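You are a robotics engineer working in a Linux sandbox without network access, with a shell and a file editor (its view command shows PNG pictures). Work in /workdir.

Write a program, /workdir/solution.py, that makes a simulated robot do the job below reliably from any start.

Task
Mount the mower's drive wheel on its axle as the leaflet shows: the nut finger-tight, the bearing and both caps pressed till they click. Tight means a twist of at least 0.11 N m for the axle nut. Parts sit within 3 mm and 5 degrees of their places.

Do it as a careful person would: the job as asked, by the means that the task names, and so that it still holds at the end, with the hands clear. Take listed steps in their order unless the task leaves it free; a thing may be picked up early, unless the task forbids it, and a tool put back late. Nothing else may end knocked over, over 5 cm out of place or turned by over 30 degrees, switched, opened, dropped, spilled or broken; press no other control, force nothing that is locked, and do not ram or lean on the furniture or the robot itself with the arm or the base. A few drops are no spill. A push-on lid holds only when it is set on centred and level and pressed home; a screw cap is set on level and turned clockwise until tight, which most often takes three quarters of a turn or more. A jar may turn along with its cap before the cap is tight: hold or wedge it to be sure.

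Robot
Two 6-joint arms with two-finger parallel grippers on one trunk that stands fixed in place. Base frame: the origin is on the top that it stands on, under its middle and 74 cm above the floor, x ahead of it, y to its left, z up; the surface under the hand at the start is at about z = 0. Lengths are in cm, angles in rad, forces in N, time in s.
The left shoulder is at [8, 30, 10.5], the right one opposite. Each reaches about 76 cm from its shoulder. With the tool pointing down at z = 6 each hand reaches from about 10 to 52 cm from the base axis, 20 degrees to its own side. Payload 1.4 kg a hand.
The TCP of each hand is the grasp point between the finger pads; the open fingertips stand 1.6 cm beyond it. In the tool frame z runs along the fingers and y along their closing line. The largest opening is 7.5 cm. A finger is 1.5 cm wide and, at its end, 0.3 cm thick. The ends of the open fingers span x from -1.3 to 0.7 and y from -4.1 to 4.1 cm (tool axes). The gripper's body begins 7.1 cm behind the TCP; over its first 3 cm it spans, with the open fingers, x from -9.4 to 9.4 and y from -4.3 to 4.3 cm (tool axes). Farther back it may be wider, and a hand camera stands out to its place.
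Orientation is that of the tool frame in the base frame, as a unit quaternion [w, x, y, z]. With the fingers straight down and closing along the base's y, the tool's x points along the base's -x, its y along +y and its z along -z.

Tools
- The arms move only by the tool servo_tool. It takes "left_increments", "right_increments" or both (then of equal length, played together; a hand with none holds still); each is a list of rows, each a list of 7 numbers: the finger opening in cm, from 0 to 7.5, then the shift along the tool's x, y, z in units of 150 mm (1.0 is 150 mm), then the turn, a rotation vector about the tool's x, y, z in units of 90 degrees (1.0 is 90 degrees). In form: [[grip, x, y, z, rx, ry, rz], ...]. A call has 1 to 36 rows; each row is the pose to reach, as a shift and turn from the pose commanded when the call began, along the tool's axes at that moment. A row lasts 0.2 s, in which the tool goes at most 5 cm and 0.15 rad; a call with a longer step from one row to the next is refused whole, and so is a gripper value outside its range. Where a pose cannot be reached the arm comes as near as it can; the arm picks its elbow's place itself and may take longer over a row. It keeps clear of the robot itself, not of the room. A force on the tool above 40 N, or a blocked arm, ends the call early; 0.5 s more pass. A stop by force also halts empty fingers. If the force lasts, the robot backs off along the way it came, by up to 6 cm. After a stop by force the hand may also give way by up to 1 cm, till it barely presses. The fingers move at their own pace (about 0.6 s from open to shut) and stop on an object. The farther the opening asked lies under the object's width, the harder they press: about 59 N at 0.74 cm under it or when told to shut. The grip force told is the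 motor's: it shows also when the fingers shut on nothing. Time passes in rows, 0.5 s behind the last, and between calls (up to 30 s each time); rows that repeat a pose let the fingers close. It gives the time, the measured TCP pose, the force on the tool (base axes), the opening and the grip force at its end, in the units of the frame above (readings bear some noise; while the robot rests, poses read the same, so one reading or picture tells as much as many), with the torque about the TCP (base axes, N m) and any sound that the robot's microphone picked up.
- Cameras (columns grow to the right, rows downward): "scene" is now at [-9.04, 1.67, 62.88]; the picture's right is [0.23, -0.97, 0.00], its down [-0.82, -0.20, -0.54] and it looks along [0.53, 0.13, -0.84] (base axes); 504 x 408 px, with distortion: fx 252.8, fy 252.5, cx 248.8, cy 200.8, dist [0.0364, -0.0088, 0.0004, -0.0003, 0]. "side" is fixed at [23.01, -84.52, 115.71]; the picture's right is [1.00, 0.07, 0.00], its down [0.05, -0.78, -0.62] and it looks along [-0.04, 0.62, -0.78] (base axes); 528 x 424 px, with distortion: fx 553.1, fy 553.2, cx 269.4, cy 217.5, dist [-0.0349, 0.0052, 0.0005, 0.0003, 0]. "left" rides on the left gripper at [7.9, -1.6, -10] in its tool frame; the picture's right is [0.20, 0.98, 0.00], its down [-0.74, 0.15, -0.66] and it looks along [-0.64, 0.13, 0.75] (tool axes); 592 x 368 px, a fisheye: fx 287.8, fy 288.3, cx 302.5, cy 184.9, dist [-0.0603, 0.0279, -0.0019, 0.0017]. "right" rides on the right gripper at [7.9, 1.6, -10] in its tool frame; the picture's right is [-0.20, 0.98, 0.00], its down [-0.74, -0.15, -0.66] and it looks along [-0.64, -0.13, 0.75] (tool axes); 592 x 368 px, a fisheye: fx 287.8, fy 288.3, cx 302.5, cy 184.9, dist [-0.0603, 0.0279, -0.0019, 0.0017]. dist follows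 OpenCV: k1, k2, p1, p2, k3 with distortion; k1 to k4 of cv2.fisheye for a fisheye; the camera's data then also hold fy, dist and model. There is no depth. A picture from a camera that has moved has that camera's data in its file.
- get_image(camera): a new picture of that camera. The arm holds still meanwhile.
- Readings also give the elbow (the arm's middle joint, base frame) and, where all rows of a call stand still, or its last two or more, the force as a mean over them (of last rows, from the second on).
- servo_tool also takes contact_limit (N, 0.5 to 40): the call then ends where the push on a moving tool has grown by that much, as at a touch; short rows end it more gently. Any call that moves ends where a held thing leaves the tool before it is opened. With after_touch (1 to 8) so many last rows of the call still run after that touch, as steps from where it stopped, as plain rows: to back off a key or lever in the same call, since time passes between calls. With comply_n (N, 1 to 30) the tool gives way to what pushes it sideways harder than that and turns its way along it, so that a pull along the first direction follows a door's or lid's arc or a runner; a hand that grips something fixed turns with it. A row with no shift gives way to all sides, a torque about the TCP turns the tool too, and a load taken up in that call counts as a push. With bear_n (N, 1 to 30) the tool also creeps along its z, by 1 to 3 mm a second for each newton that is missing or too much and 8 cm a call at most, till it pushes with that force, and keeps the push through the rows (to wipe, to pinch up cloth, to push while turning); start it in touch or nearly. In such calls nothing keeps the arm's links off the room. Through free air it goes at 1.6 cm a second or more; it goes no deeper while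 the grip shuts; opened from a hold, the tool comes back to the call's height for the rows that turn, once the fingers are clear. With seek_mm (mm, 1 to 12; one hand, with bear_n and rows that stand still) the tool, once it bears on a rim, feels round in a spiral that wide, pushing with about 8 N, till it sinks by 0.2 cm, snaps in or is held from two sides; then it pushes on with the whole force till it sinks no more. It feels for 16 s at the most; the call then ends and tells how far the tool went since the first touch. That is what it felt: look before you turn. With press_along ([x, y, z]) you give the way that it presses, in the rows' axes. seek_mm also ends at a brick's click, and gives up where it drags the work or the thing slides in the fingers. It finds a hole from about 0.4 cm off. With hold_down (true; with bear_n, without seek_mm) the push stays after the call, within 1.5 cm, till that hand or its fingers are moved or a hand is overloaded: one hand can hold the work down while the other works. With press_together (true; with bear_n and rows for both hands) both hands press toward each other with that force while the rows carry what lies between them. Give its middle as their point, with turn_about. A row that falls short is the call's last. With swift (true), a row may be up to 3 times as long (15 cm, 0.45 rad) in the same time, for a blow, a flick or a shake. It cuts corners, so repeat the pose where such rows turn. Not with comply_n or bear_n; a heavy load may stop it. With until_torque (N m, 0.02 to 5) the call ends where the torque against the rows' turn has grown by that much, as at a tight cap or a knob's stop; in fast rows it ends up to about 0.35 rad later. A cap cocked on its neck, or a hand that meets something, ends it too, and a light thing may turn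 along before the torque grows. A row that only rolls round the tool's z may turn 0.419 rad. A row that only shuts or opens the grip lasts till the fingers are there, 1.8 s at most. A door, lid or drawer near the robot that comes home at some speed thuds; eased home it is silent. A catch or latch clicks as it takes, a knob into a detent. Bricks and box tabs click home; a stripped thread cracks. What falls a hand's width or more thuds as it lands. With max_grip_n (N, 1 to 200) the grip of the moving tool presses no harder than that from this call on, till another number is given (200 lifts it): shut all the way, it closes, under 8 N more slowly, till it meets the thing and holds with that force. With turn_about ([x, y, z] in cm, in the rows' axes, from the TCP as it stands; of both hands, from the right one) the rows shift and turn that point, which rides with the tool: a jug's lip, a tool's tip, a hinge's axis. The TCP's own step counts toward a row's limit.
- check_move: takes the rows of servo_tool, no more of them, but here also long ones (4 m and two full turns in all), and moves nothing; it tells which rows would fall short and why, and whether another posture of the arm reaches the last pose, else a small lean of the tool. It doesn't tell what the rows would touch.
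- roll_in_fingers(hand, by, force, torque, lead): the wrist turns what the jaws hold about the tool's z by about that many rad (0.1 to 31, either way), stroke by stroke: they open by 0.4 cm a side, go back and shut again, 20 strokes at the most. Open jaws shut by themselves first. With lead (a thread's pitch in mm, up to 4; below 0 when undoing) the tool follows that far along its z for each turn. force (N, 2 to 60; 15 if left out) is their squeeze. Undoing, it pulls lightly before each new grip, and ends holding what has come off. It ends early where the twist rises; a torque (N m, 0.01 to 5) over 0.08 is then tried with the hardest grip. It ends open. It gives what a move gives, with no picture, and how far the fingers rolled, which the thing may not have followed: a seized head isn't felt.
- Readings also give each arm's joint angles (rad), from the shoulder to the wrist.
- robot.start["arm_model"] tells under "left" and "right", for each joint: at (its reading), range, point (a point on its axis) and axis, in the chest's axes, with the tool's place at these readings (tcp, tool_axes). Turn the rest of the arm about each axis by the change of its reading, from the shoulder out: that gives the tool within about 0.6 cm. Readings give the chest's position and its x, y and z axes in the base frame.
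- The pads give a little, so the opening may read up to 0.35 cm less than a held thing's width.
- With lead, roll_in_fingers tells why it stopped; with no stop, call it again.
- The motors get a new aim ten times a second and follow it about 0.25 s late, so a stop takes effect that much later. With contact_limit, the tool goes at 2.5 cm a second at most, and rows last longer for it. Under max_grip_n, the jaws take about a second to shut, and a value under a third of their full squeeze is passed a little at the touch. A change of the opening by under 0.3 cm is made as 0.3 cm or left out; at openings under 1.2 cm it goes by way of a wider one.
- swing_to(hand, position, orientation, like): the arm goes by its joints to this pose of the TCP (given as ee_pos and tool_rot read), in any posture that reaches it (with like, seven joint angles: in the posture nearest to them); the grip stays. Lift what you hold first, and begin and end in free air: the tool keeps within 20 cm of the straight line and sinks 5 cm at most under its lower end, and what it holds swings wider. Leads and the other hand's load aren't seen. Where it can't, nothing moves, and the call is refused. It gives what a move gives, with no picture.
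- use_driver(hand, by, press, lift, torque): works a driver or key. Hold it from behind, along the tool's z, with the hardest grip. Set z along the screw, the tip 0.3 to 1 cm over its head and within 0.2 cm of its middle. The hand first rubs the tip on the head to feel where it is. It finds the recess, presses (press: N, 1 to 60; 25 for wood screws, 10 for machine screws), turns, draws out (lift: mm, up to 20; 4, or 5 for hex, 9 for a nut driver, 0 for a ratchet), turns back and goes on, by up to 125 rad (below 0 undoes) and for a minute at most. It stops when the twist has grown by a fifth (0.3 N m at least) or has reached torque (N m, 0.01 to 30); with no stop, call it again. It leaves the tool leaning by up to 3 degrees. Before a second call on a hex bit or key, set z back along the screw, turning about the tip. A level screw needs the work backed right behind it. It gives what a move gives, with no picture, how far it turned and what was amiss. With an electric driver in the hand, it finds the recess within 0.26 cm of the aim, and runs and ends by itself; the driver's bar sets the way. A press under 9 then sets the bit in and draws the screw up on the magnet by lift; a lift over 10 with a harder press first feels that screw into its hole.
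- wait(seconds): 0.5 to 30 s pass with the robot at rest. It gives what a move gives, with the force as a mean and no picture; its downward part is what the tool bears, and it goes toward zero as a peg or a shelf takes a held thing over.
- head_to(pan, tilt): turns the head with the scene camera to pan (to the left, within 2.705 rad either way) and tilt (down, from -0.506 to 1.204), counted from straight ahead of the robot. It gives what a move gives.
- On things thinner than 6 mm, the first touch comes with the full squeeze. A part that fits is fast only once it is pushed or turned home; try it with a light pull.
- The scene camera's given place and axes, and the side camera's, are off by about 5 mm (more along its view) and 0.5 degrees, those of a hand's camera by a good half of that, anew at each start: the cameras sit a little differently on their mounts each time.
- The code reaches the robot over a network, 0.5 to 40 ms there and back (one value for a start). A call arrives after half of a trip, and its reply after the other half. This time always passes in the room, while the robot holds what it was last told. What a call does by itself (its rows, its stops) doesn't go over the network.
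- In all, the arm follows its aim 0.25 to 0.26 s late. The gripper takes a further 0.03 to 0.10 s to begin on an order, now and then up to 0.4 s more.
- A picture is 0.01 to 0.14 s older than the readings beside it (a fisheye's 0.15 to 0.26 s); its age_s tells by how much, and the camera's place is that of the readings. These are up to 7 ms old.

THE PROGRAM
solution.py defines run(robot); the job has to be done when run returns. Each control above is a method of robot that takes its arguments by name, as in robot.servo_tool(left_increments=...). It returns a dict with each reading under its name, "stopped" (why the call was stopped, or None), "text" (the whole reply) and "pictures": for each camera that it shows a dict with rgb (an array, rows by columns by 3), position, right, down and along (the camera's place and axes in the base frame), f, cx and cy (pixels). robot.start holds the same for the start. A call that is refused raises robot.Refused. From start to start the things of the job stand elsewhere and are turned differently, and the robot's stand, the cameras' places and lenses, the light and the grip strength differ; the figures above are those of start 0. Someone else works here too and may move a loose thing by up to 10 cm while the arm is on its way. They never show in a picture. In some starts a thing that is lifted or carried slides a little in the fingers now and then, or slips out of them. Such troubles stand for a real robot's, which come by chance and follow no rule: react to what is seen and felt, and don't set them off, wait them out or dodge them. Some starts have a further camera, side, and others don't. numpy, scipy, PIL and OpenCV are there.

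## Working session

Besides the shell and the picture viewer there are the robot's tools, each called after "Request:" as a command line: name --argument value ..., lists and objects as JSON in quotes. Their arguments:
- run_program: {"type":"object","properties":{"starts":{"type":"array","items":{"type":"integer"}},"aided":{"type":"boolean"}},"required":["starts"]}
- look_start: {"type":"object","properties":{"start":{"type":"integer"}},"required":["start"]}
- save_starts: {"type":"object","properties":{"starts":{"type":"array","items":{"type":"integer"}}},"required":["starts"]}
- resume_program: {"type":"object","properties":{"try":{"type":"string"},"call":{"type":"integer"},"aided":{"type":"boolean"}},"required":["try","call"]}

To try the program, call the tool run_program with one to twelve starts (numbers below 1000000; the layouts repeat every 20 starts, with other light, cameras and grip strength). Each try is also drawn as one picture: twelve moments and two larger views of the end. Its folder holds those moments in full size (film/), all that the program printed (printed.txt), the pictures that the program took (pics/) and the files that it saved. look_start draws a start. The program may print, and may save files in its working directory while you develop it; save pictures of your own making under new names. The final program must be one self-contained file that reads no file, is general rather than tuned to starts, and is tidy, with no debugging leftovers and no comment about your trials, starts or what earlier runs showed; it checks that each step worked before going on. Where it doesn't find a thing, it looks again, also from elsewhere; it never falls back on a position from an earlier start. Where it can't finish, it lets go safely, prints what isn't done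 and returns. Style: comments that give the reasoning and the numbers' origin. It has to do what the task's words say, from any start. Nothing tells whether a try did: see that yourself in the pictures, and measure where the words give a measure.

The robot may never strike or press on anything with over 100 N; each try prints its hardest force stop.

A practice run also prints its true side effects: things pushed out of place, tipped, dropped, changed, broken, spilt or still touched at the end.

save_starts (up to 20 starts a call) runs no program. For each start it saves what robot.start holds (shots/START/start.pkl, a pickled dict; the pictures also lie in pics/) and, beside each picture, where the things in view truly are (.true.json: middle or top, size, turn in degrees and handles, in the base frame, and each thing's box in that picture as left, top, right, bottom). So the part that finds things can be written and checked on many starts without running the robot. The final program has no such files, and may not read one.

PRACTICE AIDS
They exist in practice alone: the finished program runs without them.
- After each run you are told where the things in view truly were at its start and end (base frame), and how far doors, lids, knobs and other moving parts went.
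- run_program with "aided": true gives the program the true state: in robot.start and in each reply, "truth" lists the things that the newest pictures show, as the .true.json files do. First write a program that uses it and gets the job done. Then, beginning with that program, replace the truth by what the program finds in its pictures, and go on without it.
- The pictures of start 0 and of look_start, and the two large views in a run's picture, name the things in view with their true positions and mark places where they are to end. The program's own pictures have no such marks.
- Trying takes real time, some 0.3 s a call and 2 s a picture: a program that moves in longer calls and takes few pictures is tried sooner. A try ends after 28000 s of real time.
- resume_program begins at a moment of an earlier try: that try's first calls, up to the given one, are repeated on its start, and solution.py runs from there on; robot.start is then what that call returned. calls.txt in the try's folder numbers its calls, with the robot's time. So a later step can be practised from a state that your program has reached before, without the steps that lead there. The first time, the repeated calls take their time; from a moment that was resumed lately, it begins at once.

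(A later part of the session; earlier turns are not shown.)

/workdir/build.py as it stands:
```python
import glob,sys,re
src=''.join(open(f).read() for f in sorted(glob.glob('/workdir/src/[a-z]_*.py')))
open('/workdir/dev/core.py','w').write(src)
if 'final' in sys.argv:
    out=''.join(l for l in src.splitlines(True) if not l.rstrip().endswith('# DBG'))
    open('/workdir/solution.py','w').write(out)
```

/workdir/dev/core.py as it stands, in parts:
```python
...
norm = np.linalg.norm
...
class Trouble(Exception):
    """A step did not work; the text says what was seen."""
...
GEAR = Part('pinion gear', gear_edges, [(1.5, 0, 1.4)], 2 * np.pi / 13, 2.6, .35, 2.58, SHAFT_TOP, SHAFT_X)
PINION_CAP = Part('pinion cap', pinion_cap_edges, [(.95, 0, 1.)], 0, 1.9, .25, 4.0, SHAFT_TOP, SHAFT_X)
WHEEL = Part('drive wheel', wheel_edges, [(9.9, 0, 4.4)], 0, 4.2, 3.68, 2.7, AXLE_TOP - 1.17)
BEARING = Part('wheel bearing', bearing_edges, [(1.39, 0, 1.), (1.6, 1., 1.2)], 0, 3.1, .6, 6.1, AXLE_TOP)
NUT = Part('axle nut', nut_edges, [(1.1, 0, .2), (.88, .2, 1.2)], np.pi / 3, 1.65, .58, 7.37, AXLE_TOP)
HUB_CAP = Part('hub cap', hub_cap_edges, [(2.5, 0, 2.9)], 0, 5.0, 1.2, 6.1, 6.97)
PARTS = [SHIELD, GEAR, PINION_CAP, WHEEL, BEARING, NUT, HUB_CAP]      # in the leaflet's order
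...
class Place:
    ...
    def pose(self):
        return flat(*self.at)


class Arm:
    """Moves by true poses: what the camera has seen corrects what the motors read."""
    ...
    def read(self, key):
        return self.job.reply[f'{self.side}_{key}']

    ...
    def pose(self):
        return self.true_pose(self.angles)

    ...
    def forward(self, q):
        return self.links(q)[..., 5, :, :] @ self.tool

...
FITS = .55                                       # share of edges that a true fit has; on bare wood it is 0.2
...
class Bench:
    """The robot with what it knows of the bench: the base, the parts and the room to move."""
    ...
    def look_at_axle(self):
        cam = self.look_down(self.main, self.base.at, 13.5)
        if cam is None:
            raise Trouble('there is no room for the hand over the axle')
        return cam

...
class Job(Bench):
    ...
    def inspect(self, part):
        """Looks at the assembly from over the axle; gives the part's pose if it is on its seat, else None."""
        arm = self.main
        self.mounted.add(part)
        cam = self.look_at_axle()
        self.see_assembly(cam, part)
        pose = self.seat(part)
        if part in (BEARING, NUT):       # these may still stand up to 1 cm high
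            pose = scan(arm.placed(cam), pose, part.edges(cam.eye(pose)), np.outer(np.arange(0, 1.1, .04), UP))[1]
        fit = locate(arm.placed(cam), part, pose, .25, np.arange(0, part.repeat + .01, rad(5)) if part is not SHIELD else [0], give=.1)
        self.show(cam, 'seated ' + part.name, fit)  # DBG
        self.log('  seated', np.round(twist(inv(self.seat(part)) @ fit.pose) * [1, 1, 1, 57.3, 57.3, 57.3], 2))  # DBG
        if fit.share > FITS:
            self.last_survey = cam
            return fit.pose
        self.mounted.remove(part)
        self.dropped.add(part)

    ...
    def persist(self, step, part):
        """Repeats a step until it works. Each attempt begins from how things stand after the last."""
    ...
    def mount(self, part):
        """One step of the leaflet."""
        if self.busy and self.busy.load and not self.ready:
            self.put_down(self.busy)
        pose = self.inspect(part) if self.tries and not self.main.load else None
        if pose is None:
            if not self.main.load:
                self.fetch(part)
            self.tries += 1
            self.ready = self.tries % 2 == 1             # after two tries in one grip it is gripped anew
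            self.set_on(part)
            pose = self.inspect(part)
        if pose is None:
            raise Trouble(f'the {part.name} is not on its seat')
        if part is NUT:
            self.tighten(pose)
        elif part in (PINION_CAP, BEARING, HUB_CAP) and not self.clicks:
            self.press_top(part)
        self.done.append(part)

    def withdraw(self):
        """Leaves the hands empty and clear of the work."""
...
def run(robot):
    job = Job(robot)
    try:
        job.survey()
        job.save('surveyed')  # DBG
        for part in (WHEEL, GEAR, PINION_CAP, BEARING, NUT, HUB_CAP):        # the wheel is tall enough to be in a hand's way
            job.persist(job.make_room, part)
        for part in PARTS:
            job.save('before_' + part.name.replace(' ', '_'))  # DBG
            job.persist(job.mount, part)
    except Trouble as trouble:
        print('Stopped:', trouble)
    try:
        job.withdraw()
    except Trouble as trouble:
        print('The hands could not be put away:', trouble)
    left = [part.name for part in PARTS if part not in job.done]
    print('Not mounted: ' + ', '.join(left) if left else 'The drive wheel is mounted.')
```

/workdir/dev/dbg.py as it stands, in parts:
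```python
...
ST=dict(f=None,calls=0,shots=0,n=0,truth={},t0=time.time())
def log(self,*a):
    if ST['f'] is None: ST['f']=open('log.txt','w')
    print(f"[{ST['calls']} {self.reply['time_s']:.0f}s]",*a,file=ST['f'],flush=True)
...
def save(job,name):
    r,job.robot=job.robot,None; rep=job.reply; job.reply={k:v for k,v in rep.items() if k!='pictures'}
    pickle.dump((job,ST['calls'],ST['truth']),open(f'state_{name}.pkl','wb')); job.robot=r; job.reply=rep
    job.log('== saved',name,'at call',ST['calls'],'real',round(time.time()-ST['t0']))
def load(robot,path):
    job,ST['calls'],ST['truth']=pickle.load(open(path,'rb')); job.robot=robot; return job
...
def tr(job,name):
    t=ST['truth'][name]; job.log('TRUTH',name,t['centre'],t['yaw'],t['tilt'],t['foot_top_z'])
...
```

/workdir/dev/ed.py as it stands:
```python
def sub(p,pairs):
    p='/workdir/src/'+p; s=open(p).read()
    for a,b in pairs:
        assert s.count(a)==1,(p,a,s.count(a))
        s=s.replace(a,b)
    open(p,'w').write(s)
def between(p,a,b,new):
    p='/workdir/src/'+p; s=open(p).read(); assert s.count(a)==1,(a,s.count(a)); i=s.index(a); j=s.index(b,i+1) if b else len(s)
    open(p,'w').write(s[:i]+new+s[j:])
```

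```bash
cd /workdir && cat dev/dbg.py && tail -5 runs/035_start13/calls.txt && grep "== saved" runs/035_start13/log.txt; cat solution.py
```

```text
import sys,pickle,time,os,json
sys.path.insert(0,'/workdir/dev')
import core
from core import *
np.set_printoptions(suppress=True,precision=3,linewidth=220)
Part.__reduce__=lambda s:(part_named,(s.name,))
def part_named(n): return [p for p in core.PARTS if p.name==n][0]
ST=dict(f=None,calls=0,shots=0,n=0,truth={},t0=time.time())
def log(self,*a):
    if ST['f'] is None: ST['f']=open('log.txt','w')
    print(f"[{ST['calls']} {self.reply['time_s']:.0f}s]",*a,file=ST['f'],flush=True)
def note(self,name,args,reply):
    ST['calls']+=1
    if time.time()-ST['t0']>ST.get('limit',900): raise SystemExit('real-time guard')
    for t in reply.get('truth') or []: ST['truth'][t['name']]=t
    if name=='get_image': return
    if name=='check_move':
        if 'every row' not in reply['text']: log(self,'   check',reply['text'][:150])
        return
    for k in reply:
        if 'out of reach' in k: log(self,'   SHORT',k[:5],reply[k])
    extra={k:v for k,v in reply.items() if not k.startswith(('left','right','chest','head','time','text','truth','pict','stopped','arm_m'))}
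    if reply.get('stopped') or extra or name not in('servo_tool','head_to') or any(k for k in args if not k.endswith('increments')):
        log(self,'   call',name,{k:v for k,v in args.items() if not k.endswith('increments')},'stopped:',reply.get('stopped'),extra)
def record(self,arm,cam):
    ST['shots']+=1; os.makedirs('cams',exist_ok=True)
    d=dict(cam.__dict__); d['rgb']=cam.rgb.astype(np.uint8); d.pop('hidden'); d['side']=arm.side if arm else 'scene'; d['truth']=dict(ST['truth'])
    if arm: d.update(error=arm.error.copy(),load=arm.load and arm.load.name,hold=arm.hold)
    cam.number=ST['shots']; pickle.dump(d,open(f"cams/{ST['shots']:03d}.pkl",'wb'))
def show(self,cam,tag,fit,zoom=None):
    ST['n']+=1; os.makedirs('fits',exist_ok=True)
    log(self,f"  fit {ST['n']} pic {getattr(cam,'number',0)} {tag}: share {fit.share:.2f} seen {fit.seen:.2f}",np.round(twist(fit.pose)*[1,1,1,57.3,57.3,57.3],2))
    uv=cam.project(fit.points); lo=np.clip(uv.min(0)-25,0,[500,300]).astype(int); hi=np.clip(uv.max(0)+25,lo+20,cam.rgb.shape[1::-1]).astype(int)
    sc=min(5,560/(hi-lo)[0],400/(hi-lo)[1])
    im=cv2.resize(np.clip(cam.rgb[lo[1]:hi[1],lo[0]:hi[0],::-1]*1.4,0,255).astype(np.uint8),None,fx=sc,fy=sc,interpolation=cv2.INTER_CUBIC)
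    seen=cam.sees(uv)
    for u,ok,s in zip(uv,fit.agree,seen):
        if np.abs(u).max()<3000: cv2.circle(im,tuple(np.round((u-lo+.5)*sc-.5).astype(int).tolist()),1,(0,255,0) if ok else (255,0,255) if s else (255,128,0),-1)
    if cam.fisheye: im=im[::-1,::-1]
    cv2.imwrite(f"fits/{ST['n']:03d}_{tag.replace(' ','_')}.png",im)
    pickle.dump((getattr(cam,'number',0),tag,inv(cam.pose)@fit.pose,cam.hidden.astype(bool),fit.share),open(f"fits/{ST['n']:03d}.pkl",'wb'))
def save(job,name):
    r,job.robot=job.robot,None; rep=job.reply; job.reply={k:v for k,v in rep.items() if k!='pictures'}
    pickle.dump((job,ST['calls'],ST['truth']),open(f'state_{name}.pkl','wb')); job.robot=r; job.reply=rep
    job.log('== saved',name,'at call',ST['calls'],'real',round(time.time()-ST['t0']))
def load(robot,path):
    job,ST['calls'],ST['truth']=pickle.load(open(path,'rb')); job.robot=robot; return job
Bench.log=log; Bench.note=note; Bench.record=record; Bench.show=show; Bench.save=save
def tr(job,name):
    t=ST['truth'][name]; job.log('TRUTH',name,t['centre'],t['yaw'],t['tilt'],t['foot_top_z'])
def cheat(job,part):
    job.call('get_image',camera='scene'); t=ST['truth'][part.name]; job.places[part]=Place(*t['centre'][:2],rad(t['yaw']+{SHIELD:90,NUT:30}.get(part,0)))
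def fetch(job,part):
    for k in range(3):
        try: return job.fetch(part)
        except Trouble as e:
            job.log('TROUBLE',e); a=job.busy; a.line(raised(a.wanted,2)); cheat(job,part)
def peek(job,part):
    job.busy.look(); tr(job,part.name)
218 400.9 s servo_tool
219 402.0 s servo_tool
220 402.0 s get_image
221 406.1 s servo_tool
222 406.2 s get_image
[221 406s] == saved sides at call 221 real 286
import sys
sys.path.insert(0,'/workdir/dev')
from dbg import *
ST['limit']=2500
import core
def views(job,part,tag,n=4):
    arm=job.busy; at=job.places[part].at[:2]; arm.grip=7.5
    for yaw,z in ((0,8),(70,8),(-70,8),(0,13))[:n]:
        goal=outward(arm,arm.bearing(at),norm(at-arm.foot),z,flat(0,0,rad(yaw)))
        travel(arm,goal,job.heights(arm)); cam=arm.look(); job.log('VIEW',tag,part.name,cam.number); tr(job,part.name)
        if yaw==0 and z==8: first=cam
    return first
def run(robot):
    job=load(robot,'/workdir/runs/034_start13/state_surveyed.pkl')
    for p in PARTS: p.upright=p
    tilts=Fallen.tilts
    Fallen.tilts=lambda s,h: np.pi-tilts(s,h)
    for part in (NUT,PINION_CAP,BEARING,GEAR,HUB_CAP):
        for k in range(2):
            try:
                job.find(part)
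                f=Fallen(part,job.places.pop(part).pose); job.places[f]=f.rests
                job.take(f,False); job.log('righted',np.round(twist(job.busy.load.lie),2)); job.put_down(job.busy)
                views(job,part,'side'); break
            except Trouble as e:
                job.log('TROUBLE',e); job.recover()
    job.save('sides')
```

```bash
cd /workdir && cat > /tmp/e.py <<'EOF'
import sys; sys.path.insert(0,'/workdir/dev')
from ed import *
sub('g_job.py',[
("""        if fit.share > FITS:
            self.last_survey = cam
            return fit.pose
""","""        if fit.share > FITS:
            self.last_survey = cam
            self.dropped.discard(part)
            return fit.pose
"""),
("""        pose = self.inspect(part) if self.tries and not self.main.load else None
""","""        pose = self.inspect(part) if self.tries and not self.main.load and part not in self.places else None
"""),
])
EOF
python3 /tmp/e.py && python3 build.py && cat > solution.py <<'EOF'
import sys
sys.path.insert(0,'/workdir/dev')
from dbg import *
ST['limit']=4500
import core
def run(robot):
    job=load(robot,'/workdir/runs/035_start13/state_sides.pkl')
    for p in PARTS: p.upright=p
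    job.dropped={NUT,PINION_CAP,BEARING,GEAR,HUB_CAP}
    job.last_survey=job.look_at_axle()
    try:
        for part in (WHEEL, GEAR, PINION_CAP, BEARING, NUT, HUB_CAP):
            job.persist(job.make_room, part)
            job.save('room_'+part.name.replace(' ','_'))
        for part in PARTS:
            job.save('before_' + part.name.replace(' ', '_'))
            job.persist(job.mount, part)
    except Trouble as trouble:
        print('Stopped:', trouble)
    job.withdraw()
EOF
head -3 runs/035_start13/calls.txt
```

```text
1 1.2 s head_to
2 1.2 s get_image
3 3.3 s head_to
```

Request:
resume_program --try "035_start13" --call 222 --aided true

```text
start 13: the program crashed; ended at 373 s after 2 calls; force stops 0; side effects: none; picture: runs/036_start13/film.png
truly, at the start (base frame, cm): dust shield middle [43.7, -13.4, 0.8], turned -14.0 degrees; pinion gear middle [18.5, -31.8, 0.7], turned 161.0 degrees; drive wheel middle [38.7, 39.6, 2.2], turned -54.0 degrees; pinion cap middle [29.0, -13.8, 0.5], turned -7.0 degrees; wheel bearing middle [34.4, -28.3, 0.6], turned 41.0 degrees; axle nut middle [26.8, -21.7, 0.6], turned 68.0 degrees; hub cap middle [41.6, -27.7, 1.5], turned 107.0 degrees; carburetor middle [40.7, -49.5, 2.6], turned -102.0 degrees; insulator block middle [30.7, -49.3, 0.7], turned -82.0 degrees; wheel leaflet middle [64.8, 16.5, 13.3], turned -89.0 degrees; hank of rope middle [69.0, -33.0, 4.4], turned -84.0 degrees; carburetor gasket middle [37.0, -60.0, 1.5], turned -90.0 degrees; spacer plate middle [43.5, -60.0, 1.6], turned -90.0 degrees; gasket stand middle [37.0, -60.0, 0.7], turned -90.0 degrees; port gasket middle [30.5, -60.0, 1.5], turned -90.0 degrees; paint can middle [66.0, 64.0, 7.9], turned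 -70.0 degrees
truly, at the end (base frame, cm): 
Traceback (most recent call last):
  File "solution.py", line 10, in run
    job.last_survey=job.look_at_axle()
                    ~~~~~~~~~~~~~~~~^^
  File "/workdir/dev/core.py", line 1120, in look_at_axle
    cam = self.look_down(self.main, self.base.at, 13.5)
  File "/workdir/dev/core.py", line 1110, in look_down
    self.use(arm)
    ~~~~~~~~^^^^^
  File "/workdir/dev/core.py", line 1095, in use
    self.park(self.busy)
    ~~~~~~~~~^^^^^^^^^^^
  File "/workdir/dev/core.py", line 1089, in park
    travel(arm, poses[(overlap(swollen(heights, 3.5), poses, points) + np.arange(6) / 10).argmin()], heights)
    ~~~~~~^^^^^^^^^^^^^^^^^^^^^^^^^^^^^^^^^^^^^^^^^^^^^^^^^^^^^^^^^^^^^^^^^^^^^^^^^^^^^^^^^^^^^^^^^^^^^^^^^^^
  File "/workdir/dev/core.py", line 798, in travel
    raise Trouble(f'the {arm.side} arm fell short of {goal[:3, 3].round(1)}')
core.Trouble: the right arm fell short of [ 11.2 -49.3  15. ]
```

```bash
cd /workdir && ls runs/036_start13 && cat runs/036_start13/log.txt && tail -8 runs/036_start13/calls.txt && sed -n 42,52p runs/035_start13/calls.txt && tail -30 runs/035_start13/log.txt | cut -c1-200
```

```text
calls.txt
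film
film.png
log.txt
pics
printed.txt
solution.py
[221 406s]   travel right 66 [[11.8, -9.8, 13.0], [11.2, -49.3, 15.0], [11.2, -49.3, 15.0]]
[222 372s]    SHORT right row 2 (row 2: joint 4, 6 at its end (1 is at the shoulder); short by 1.5 cm and 0.07 rad)
[223 373s]    SHORT right row 1 (row 1: joint 4, 6 at its end (1 is at the shoulder); short by 1.7 cm and 0.087 rad)
217 363.2 s get_image
218 368.0 s servo_tool
219 369.1 s servo_tool
220 369.1 s get_image
221 370.7 s servo_tool
222 370.7 s get_image
223 372.5 s servo_tool
224 373.2 s servo_tool
42 91.3 s servo_tool
43 91.3 s get_image
44 95.8 s servo_tool
45 95.8 s get_image
46 110.3 s check_move
47 112.7 s check_move
48 117.3 s servo_tool
49 121.6 s servo_tool
50 121.7 s get_image
51 123.1 s check_move
52 124.9 s servo_tool
[193 358s] choose fallen hub cap 93 right False lean 48
[193 358s]   travel right 4 [[41.6, -27.8, 6.3]]
[195 363s]   settled 0 [ 0.25 -0.07  0.16 -0.29  0.37 -0.1 ] lag [0. 0. 0. 0. 0. 0.]
[196 363s]   fit 26 pic 43 fallen hub cap: share 0.84 seen 1.00 [ 42.75 -27.59   0.16   0.24  -0.81  -8.66]
[196 363s] calibrate right [1.2 1.4 0.8 0.8 1.  1.2 1.4 1.2 2.2 2.  1.9 3. ] dq [-0.42  0.71 -0.14 -0.42 -0.54 -1.94  0.19  0.84] foot [ 1.02  0.36 -0.13] [ 0.06 -0.66] mount [-0.01 -0.21  0.22] last 
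[199 366s]   settled 2 [ 0.03 -0.05 -0.02  0.11 -0.   -0.2 ] lag [ 2.   7.9  4.2 -5.6  8.   8.3]
[201 368s]   load moved [-0.06  0.01 -0.14  0.12 -1.26 -0.01] opening 4.82
[201 368s]   fit 27 pic 44 held fallen hub cap: share 0.75 seen 0.81 [ 42.71 -27.62   0.13   0.05  -1.32 -11.49]
[203 370s]   load moved [ 0.02  0.04 -0.    0.82  0.11  0.08] opening 4.82
[203 370s]   fit 28 pic 45 held fallen hub cap: share 0.81 seen 0.81 [ 42.47 -27.57   2.46   0.75  -0.4  -11.35]
[203 370s] righted [-1.49  0.    2.49 -0.19  1.47 -0.2 ]
[204 370s]   travel right 57 [[39.9, -27.8, 15.5], [12.9, -10.2, 8.0], [13.0, -9.9, 6.3]]
[207 377s]   load moved [-0.05 -0.04 -0.31  0.65 -0.86 -0.18] opening 4.82
[207 377s]   fit 29 pic 46 held fallen hub cap: share 0.59 seen 0.76 [ 12.12  -9.12   2.41   0.37  -1.84 -39.65]
[208 378s]   lower 1.30 at [ 0.07 -0.18  1.29 -0.   -0.56  0.26] F [-0.8, 0.0, -0.2]
[209 380s]   lower 0.60 at [ 0.09  0.1   0.65  0.16 -0.27  0.31] F [0.2, 0.8, 1.2]
[210 382s]   lower -0.30 at [ 0.03  0.04 -0.3   0.26 -0.23  0.28] F [-1.0, -0.6, 1.5]
[212 386s]   travel right 13 [[13.1, -9.9, 9.9], [12.0, -9.0, 8.0], [12.0, -9.0, 8.0]]
[214 391s] VIEW side hub cap 47
[214 391s] TRUTH hub cap [10.8, -9.3, 2.5] 51.0 90 [-0.3, 5.2]
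[214 391s]   travel right 14 [[11.8, -9.8, 8.0], [11.8, -9.8, 8.0], [12.0, -9.0, 8.0]]
[216 395s] VIEW side hub cap 48
[216 395s] TRUTH hub cap [10.8, -9.3, 2.5] 51.0 90 [-0.3, 5.2]
[216 395s]   travel right 20 [[11.8, -9.8, 8.0], [11.8, -9.8, 8.0], [12.0, -9.0, 8.0]]
[219 402s] VIEW side hub cap 49
[219 402s] TRUTH hub cap [10.8, -9.3, 2.5] 51.0 90 [-0.3, 5.2]
[219 402s]   travel right 10 [[12.0, -9.0, 8.0], [12.0, -9.0, 13.0], [12.0, -9.0, 13.0]]
[221 406s] VIEW side hub cap 50
[221 406s] TRUTH hub cap [10.8, -9.3, 2.5] 51.0 90 [-0.3, 5.2]
[221 406s] == saved sides at call 221 real 286
```

View /workdir/runs/036_start13/film.png

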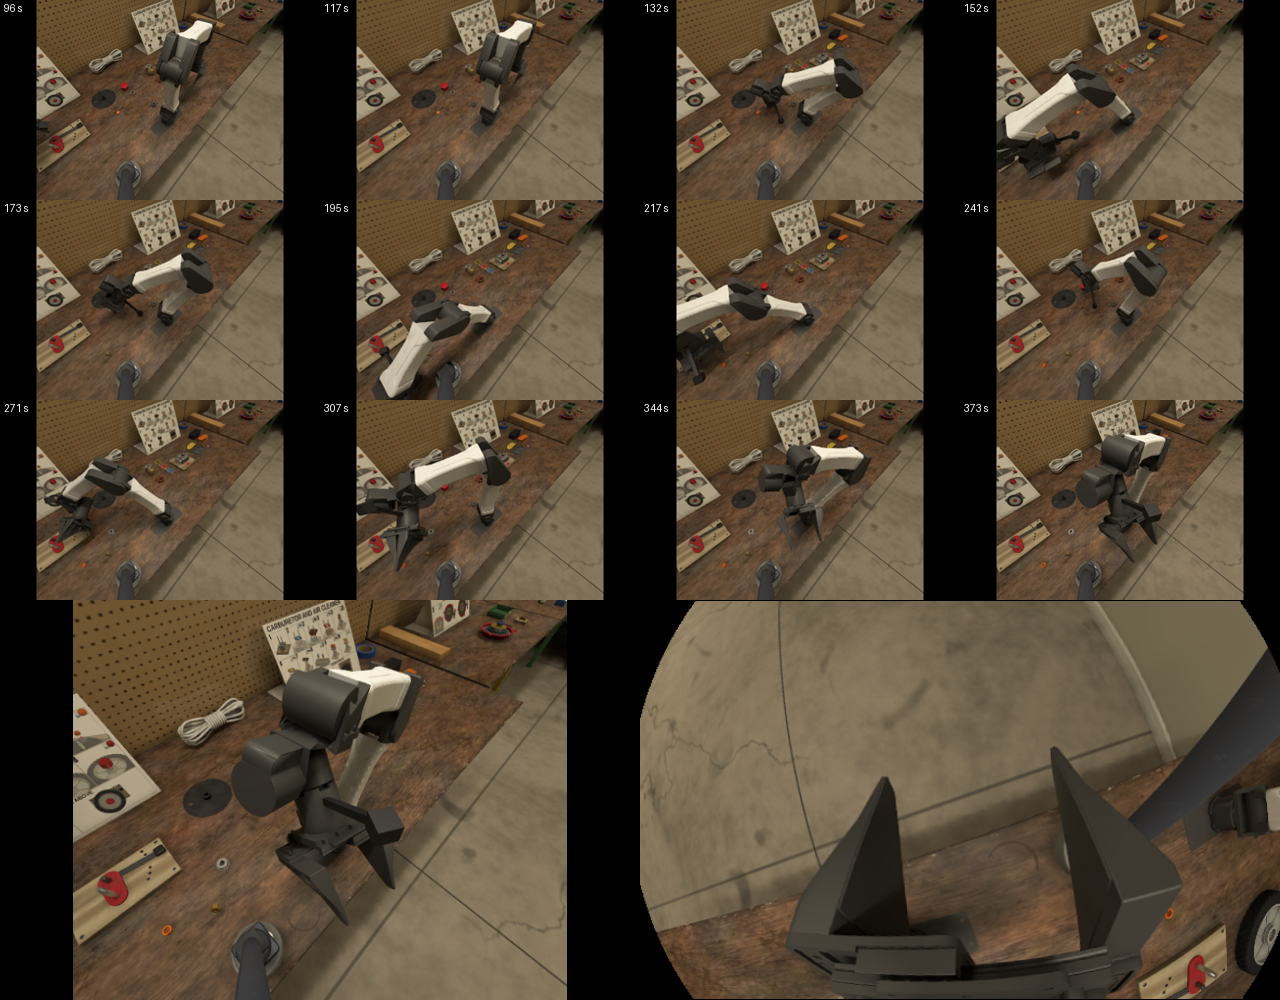

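```bash
cd /workdir && grep -B4 -A1 -E "left the tool|not gripped" runs/0{2[6-9],3}*/log.txt | grep -v -e calibrate | cut -c1-230 | head -120
```

```text
runs/032_start12/log.txt-[292 429s]   fit 88 pic 75 held axle nut: share 0.79 seen 0.60 [ 16.34 -60.71   0.1   -0.12   0.06  27.17]
runs/032_start12/log.txt-[294 432s]   load moved [-0.01  0.01  0.    0.05  0.04  0.21] opening 1.63
runs/032_start12/log.txt-[294 432s]   fit 89 pic 76 held axle nut: share 0.76 seen 0.60 [ 16.21 -60.43   2.48   0.99   0.23  27.36]
runs/032_start12/log.txt-[294 432s]   travel right 70 [[16.4, -60.7, 4.9], [28.6, -15.3, 15.5], [31.3, -13.5, 12.5]]
runs/032_start12/log.txt:[295 434s]    call servo_tool {} stopped: stopped in row 7 (right hand): the held thing left the tool; the commanded pose is now the measured one {}
runs/032_start12/log.txt:[295 434s] TROUBLE axle nut the right arm was stopped: stopped in row 7 (right hand): the held thing left the tool; the commanded pose is now the measured one
runs/032_start12/log.txt-[298 438s]   travel right 55 [[24.3, -55.3, 8.0], [31.4, -13.6, 13.5], [31.4, -13.6, 13.5]]
--
runs/034_start108/log.txt-[115 225s]   fit 43 pic 35 held pinion gear: share 0.88 seen 0.59 [17.97  5.93  0.06  0.29 -0.45 19.21]
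runs/034_start108/log.txt-[117 227s]   load moved [-0.   -0.01 -0.03  0.86  0.12 -0.15] opening 2.42
runs/034_start108/log.txt-[117 227s]   fit 44 pic 36 held pinion gear: share 0.81 seen 0.59 [17.94  6.02  2.44  1.95  0.02 19.09]
runs/034_start108/log.txt-[117 227s]   travel left 41 [[18.0, 5.9, 4.8], [36.7, 17.0, 15.5], [36.7, 17.0, 8.4]]
runs/034_start108/log.txt:[118 230s]    call servo_tool {} stopped: stopped in row 6 (left hand): the held thing left the tool; the commanded pose is now the measured one {}
runs/034_start108/log.txt:[118 230s] TROUBLE pinion gear the left arm was stopped: stopped in row 6 (left hand): the held thing left the tool; the commanded pose is now the measured one
runs/034_start108/log.txt-[121 233s]   travel left 16 [[27.1, 8.2, 12.0], [31.7, 16.9, 13.5], [31.7, 16.9, 13.5]]
--
runs/034_start11/log.txt-[191 328s]   settled 1 [ 0.04  0.04  0.02 -0.07  0.15  0.22] lag [-3.4  8.3  4.3 -6.  -3.1 -4.7]
runs/034_start11/log.txt-[192 328s]   fit 63 pic 50 drive wheel: share 0.94 seen 0.90 [34.13 47.11 -0.02  0.13  0.01 -0.19]
runs/034_start11/log.txt-[198 334s]   settled 4 [-0.12 -0.01 -0.12 -0.14 -0.25  0.02] lag [-1.1  1.4 -8.   1.9 -3.3 -6.7]
runs/034_start11/log.txt:[200 336s] TROUBLE drive wheel the drive wheel is not gripped: the opening is 4.72 cm
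runs/034_start11/log.txt-[204 339s] choose drive wheel 6 left True lean 8
--
runs/034_start11/log.txt-[213 349s]   settled 1 [ 0.01  0.04 -0.06 -0.05  0.1  -0.03] lag [  1.1   6.1  12.3 -10.5   1.9  -8.3]
runs/034_start11/log.txt-[215 350s]   load moved [ 0.01  0.05 -0.05  0.09  0.19 -0.  ] opening 4.12
runs/034_start11/log.txt-[215 350s]   fit 66 pic 54 held drive wheel: share 0.93 seen 0.82 [34.24 47.02 -0.03  0.08  0.08 -0.77]
runs/034_start11/log.txt:[216 353s]    call servo_tool {} stopped: stopped in row 7 (left hand): the held thing left the tool; the commanded pose is now the measured one {}
runs/034_start11/log.txt:[216 353s] TROUBLE drive wheel the left arm was stopped: stopped in row 7 (left hand): the held thing left the tool; the commanded pose is now the measured one
runs/034_start11/log.txt-[220 356s]   travel left 29 [[33.9, 46.9, 8.0], [11.2, 49.3, 15.0], [11.2, 49.3, 15.0]]
--
runs/034_start11/log.txt-[339 525s]   fit 94 pic 81 held axle nut: share 0.97 seen 0.60 [ 37.59 -31.03   0.17  -0.12  -0.14   4.73]
runs/034_start11/log.txt-[341 527s]   load moved [-0.02  0.01  0.    0.09  0.19 -0.35] opening 1.6
runs/034_start11/log.txt-[341 527s]   fit 95 pic 82 held axle nut: share 1.00 seen 0.60 [ 37.11 -30.93   2.58   0.08   0.82   4.45]
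runs/034_start11/log.txt-[342 527s]   travel right 58 [[37.6, -31.0, 5.0], [12.0, 2.9, 8.0], [12.0, 2.9, 4.4]]
runs/034_start11/log.txt:[343 533s]    call servo_tool {} stopped: stopped in row 22 (right hand): the held thing left the tool; the commanded pose is now the measured one {}
runs/034_start11/log.txt:[343 533s] TROUBLE axle nut the right arm was stopped: stopped in row 22 (right hand): the held thing left the tool; the commanded pose is now the measured one
runs/034_start11/log.txt-[347 537s] believe axle nut [19.   0.7] 0.96
--
runs/034_start14/log.txt-[228 393s]   settled 1 [-0.05 -0.06  0.01  0.03  0.12  0.1 ] lag [ 0.1  3.5 13.5 -8.5 -4.2  0.9]
runs/034_start14/log.txt-[229 393s]   fit 68 pic 60 drive wheel: share 0.96 seen 0.90 [39.36 54.51 -0.01 -0.09 -0.08 -0.08]
runs/034_start14/log.txt-[235 400s]   settled 4 [-0.11  0.05 -0.36 -0.01 -0.49 -0.12] lag [-1.4 -1.8  3.7  3.3 -4.1 -3.2]
runs/034_start14/log.txt:[237 401s] TROUBLE drive wheel the drive wheel is not gripped: the opening is 4.77 cm
runs/034_start14/log.txt-[241 404s] choose drive wheel 6 left True lean 8
--
runs/034_start15/log.txt-[220 353s]   fit 73 pic 62 held wheel bearing: share 0.97 seen 0.87 [ 47.82 -20.9   -0.08  -0.29   0.04  -0.05]
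runs/034_start15/log.txt-[222 355s]   load moved [-0.01 -0.    0.01 -0.2   0.05 -0.  ] opening 3.08
runs/034_start15/log.txt-[222 355s]   fit 74 pic 63 held wheel bearing: share 0.97 seen 0.87 [ 47.46 -21.01   1.94  -0.76   1.4   -0.08]
runs/034_start15/log.txt-[223 355s]   travel right 54 [[47.0, -21.1, 5.2], [14.2, 3.0, 8.0], [14.9, 5.8, 4.8]]
runs/034_start15/log.txt:[224 358s]    call servo_tool {} stopped: stopped in row 6 (right hand): the held thing left the tool; the commanded pose is now the measured one {}
runs/034_start15/log.txt:[224 358s] TROUBLE wheel bearing the right arm was stopped: stopped in row 6 (right hand): the held thing left the tool; the commanded pose is now the measured one
runs/034_start15/log.txt-[228 362s] believe wheel bearing [ 44.5 -16. ] 0.8
--
runs/034_start15/log.txt-[304 472s]   settled 1 [ 0.03  0.01  0.29 -0.35  0.08 -0.1 ] lag [ 3.3  8.3  6.2 -4.9  3.2 -3.4]
runs/034_start15/log.txt-[305 472s]   fit 91 pic 78 axle nut: share 0.98 seen 1.00 [22.5  -9.23 -0.03 -0.1  -0.3  20.72]
runs/034_start15/log.txt-[307 475s]   settled 1 [-0.06 -0.01 -0.09 -0.01  0.05 -0.13] lag [ 1.1 15.5  3.6 -3.3  2.6 -2.1]
runs/034_start15/log.txt:[309 476s] TROUBLE axle nut the axle nut is not gripped: the opening is 1.91 cm
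runs/034_start15/log.txt-[313 481s] choose axle nut 7 left True lean 0
--
runs/034_start16/log.txt-[295 496s]   settled 1 [ 0.06 -0.04  0.06 -0.24 -0.1  -0.07] lag [ 0.9  6.5  3.4 -1.8 -1.3  0.6]
runs/034_start16/log.txt-[296 496s]   fit 78 pic 77 axle nut: share 0.88 seen 1.00 [49.98 21.19  0.08  0.12 -0.1  14.9 ]
runs/034_start16/log.txt-[301 501s]   settled 4 [-0.    0.05 -0.09  0.24 -0.04 -0.01] lag [ 1.9 -0.2  2.7 -6.8 -2.2  0.8]
runs/034_start16/log.txt:[303 503s] TROUBLE axle nut the axle nut is not gripped: the opening is 1.92 cm
runs/034_start16/log.txt-[307 507s] choose axle nut 121 left True lean 0
--
runs/035_start13/log.txt-[122 241s]   load moved [ 0.   -0.01 -0.    0.18  0.26 -0.  ] opening 3.01
runs/035_start13/log.txt-[122 241s]   fit 14 pic 22 held fallen wheel bearing: share 0.81 seen 0.87 [ 35.3  -28.38   2.33   0.42   1.18   5.6 ]
runs/035_start13/log.txt-[122 241s] righted [-0.88  0.    1.38  0.36  1.34  0.44]
runs/035_start13/log.txt-[123 241s]   travel right 42 [[32.9, -28.0, 8.0], [21.9, -3.7, 8.0], [21.9, -3.7, 5.3]]
runs/035_start13/log.txt:[124 244s]    call servo_tool {} stopped: stopped in row 5 (right hand): the held thing left the tool; the commanded pose is now the measured one {}
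runs/035_start13/log.txt:[124 244s] TROUBLE the right arm was stopped: stopped in row 5 (right hand): the held thing left the tool; the commanded pose is now the measured one
runs/035_start13/log.txt-[128 247s] believe wheel bearing [ 33.7 -26.9] 0.93
```

```bash
cd /workdir && cat > dev/drv_drop.py <<'EOF'
import sys
sys.path.insert(0,'/workdir/dev')
from dbg import *
import core, inspect as _i
ST['limit']=6000
START=int(os.getcwd().rsplit('start',1)[1])
PLAN=PLANS.get(START,{})      # part name -> fraction of the way to the seat
_send=Arm.send
def send(self,path,rest=0,**o):
    names=[f.function for f in _i.stack()[:5]]
    if self.load and self.load.name in PLAN and 'travel' in names and 'hover' in names:
        f=PLAN.pop(self.load.name); P=self.forward(path)[:,:3,3]
        d=np.r_[0,np.cumsum(norm(np.diff(P[:,:2],axis=0),axis=1))]
        k=int(np.searchsorted(d,d[-1]*f if f>0 else d[-1]+f).clip(1,len(path)-1))
        _send(self,path[:k+1]); self.job.log('INJECT DROP',self.load.name,np.round(self.pose[:3,3],1))
        self.grip=min(7.5,self.read('opening')+1.); _send(self,np.array([self.aim]*3))
        self.aim=self.angles
        raise Trouble('injected drop')
    return _send(self,path,rest,**o)
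Arm.send=send
_retrieve=Job.retrieve
def retrieve(self,part):
    try: return _retrieve(self,part)
    finally:
        if part.name in ST['truth']: tr(self,part.name)
Job.retrieve=retrieve
_where=Bench.whereabouts
def where(self,part):
    at=_where(self,part); self.log('WHERE',part.name,np.round(at,1))
    if part.name in ST['truth']: tr(self,part.name)
    return at
Bench.whereabouts=where
EOF
python3 - <<'EOF'
plans={0:{'pinion gear':.5,'axle nut':-4,'hub cap':.5},
 1:{'pinion cap':-3,'wheel bearing':-5,'axle nut':.4},
 3:{'dust shield':-9,'pinion gear':-4,'hub cap':-5},
 7:{'drive wheel':-13,'pinion cap':.6,'wheel bearing':.6},
 8:{'drive wheel':.3,'axle nut':-8,'hub cap':-9},
 13:{'pinion gear':-8,'wheel bearing':-2,'axle nut':-2}}
open('/workdir/solution.py','w').write(f'PLANS={plans!r}\n'+open('/workdir/dev/drv_drop.py').read())
EOF
python3 build.py && python3 -c "import ast;ast.parse(open('solution.py').read())"
```

```text
(no output)
```

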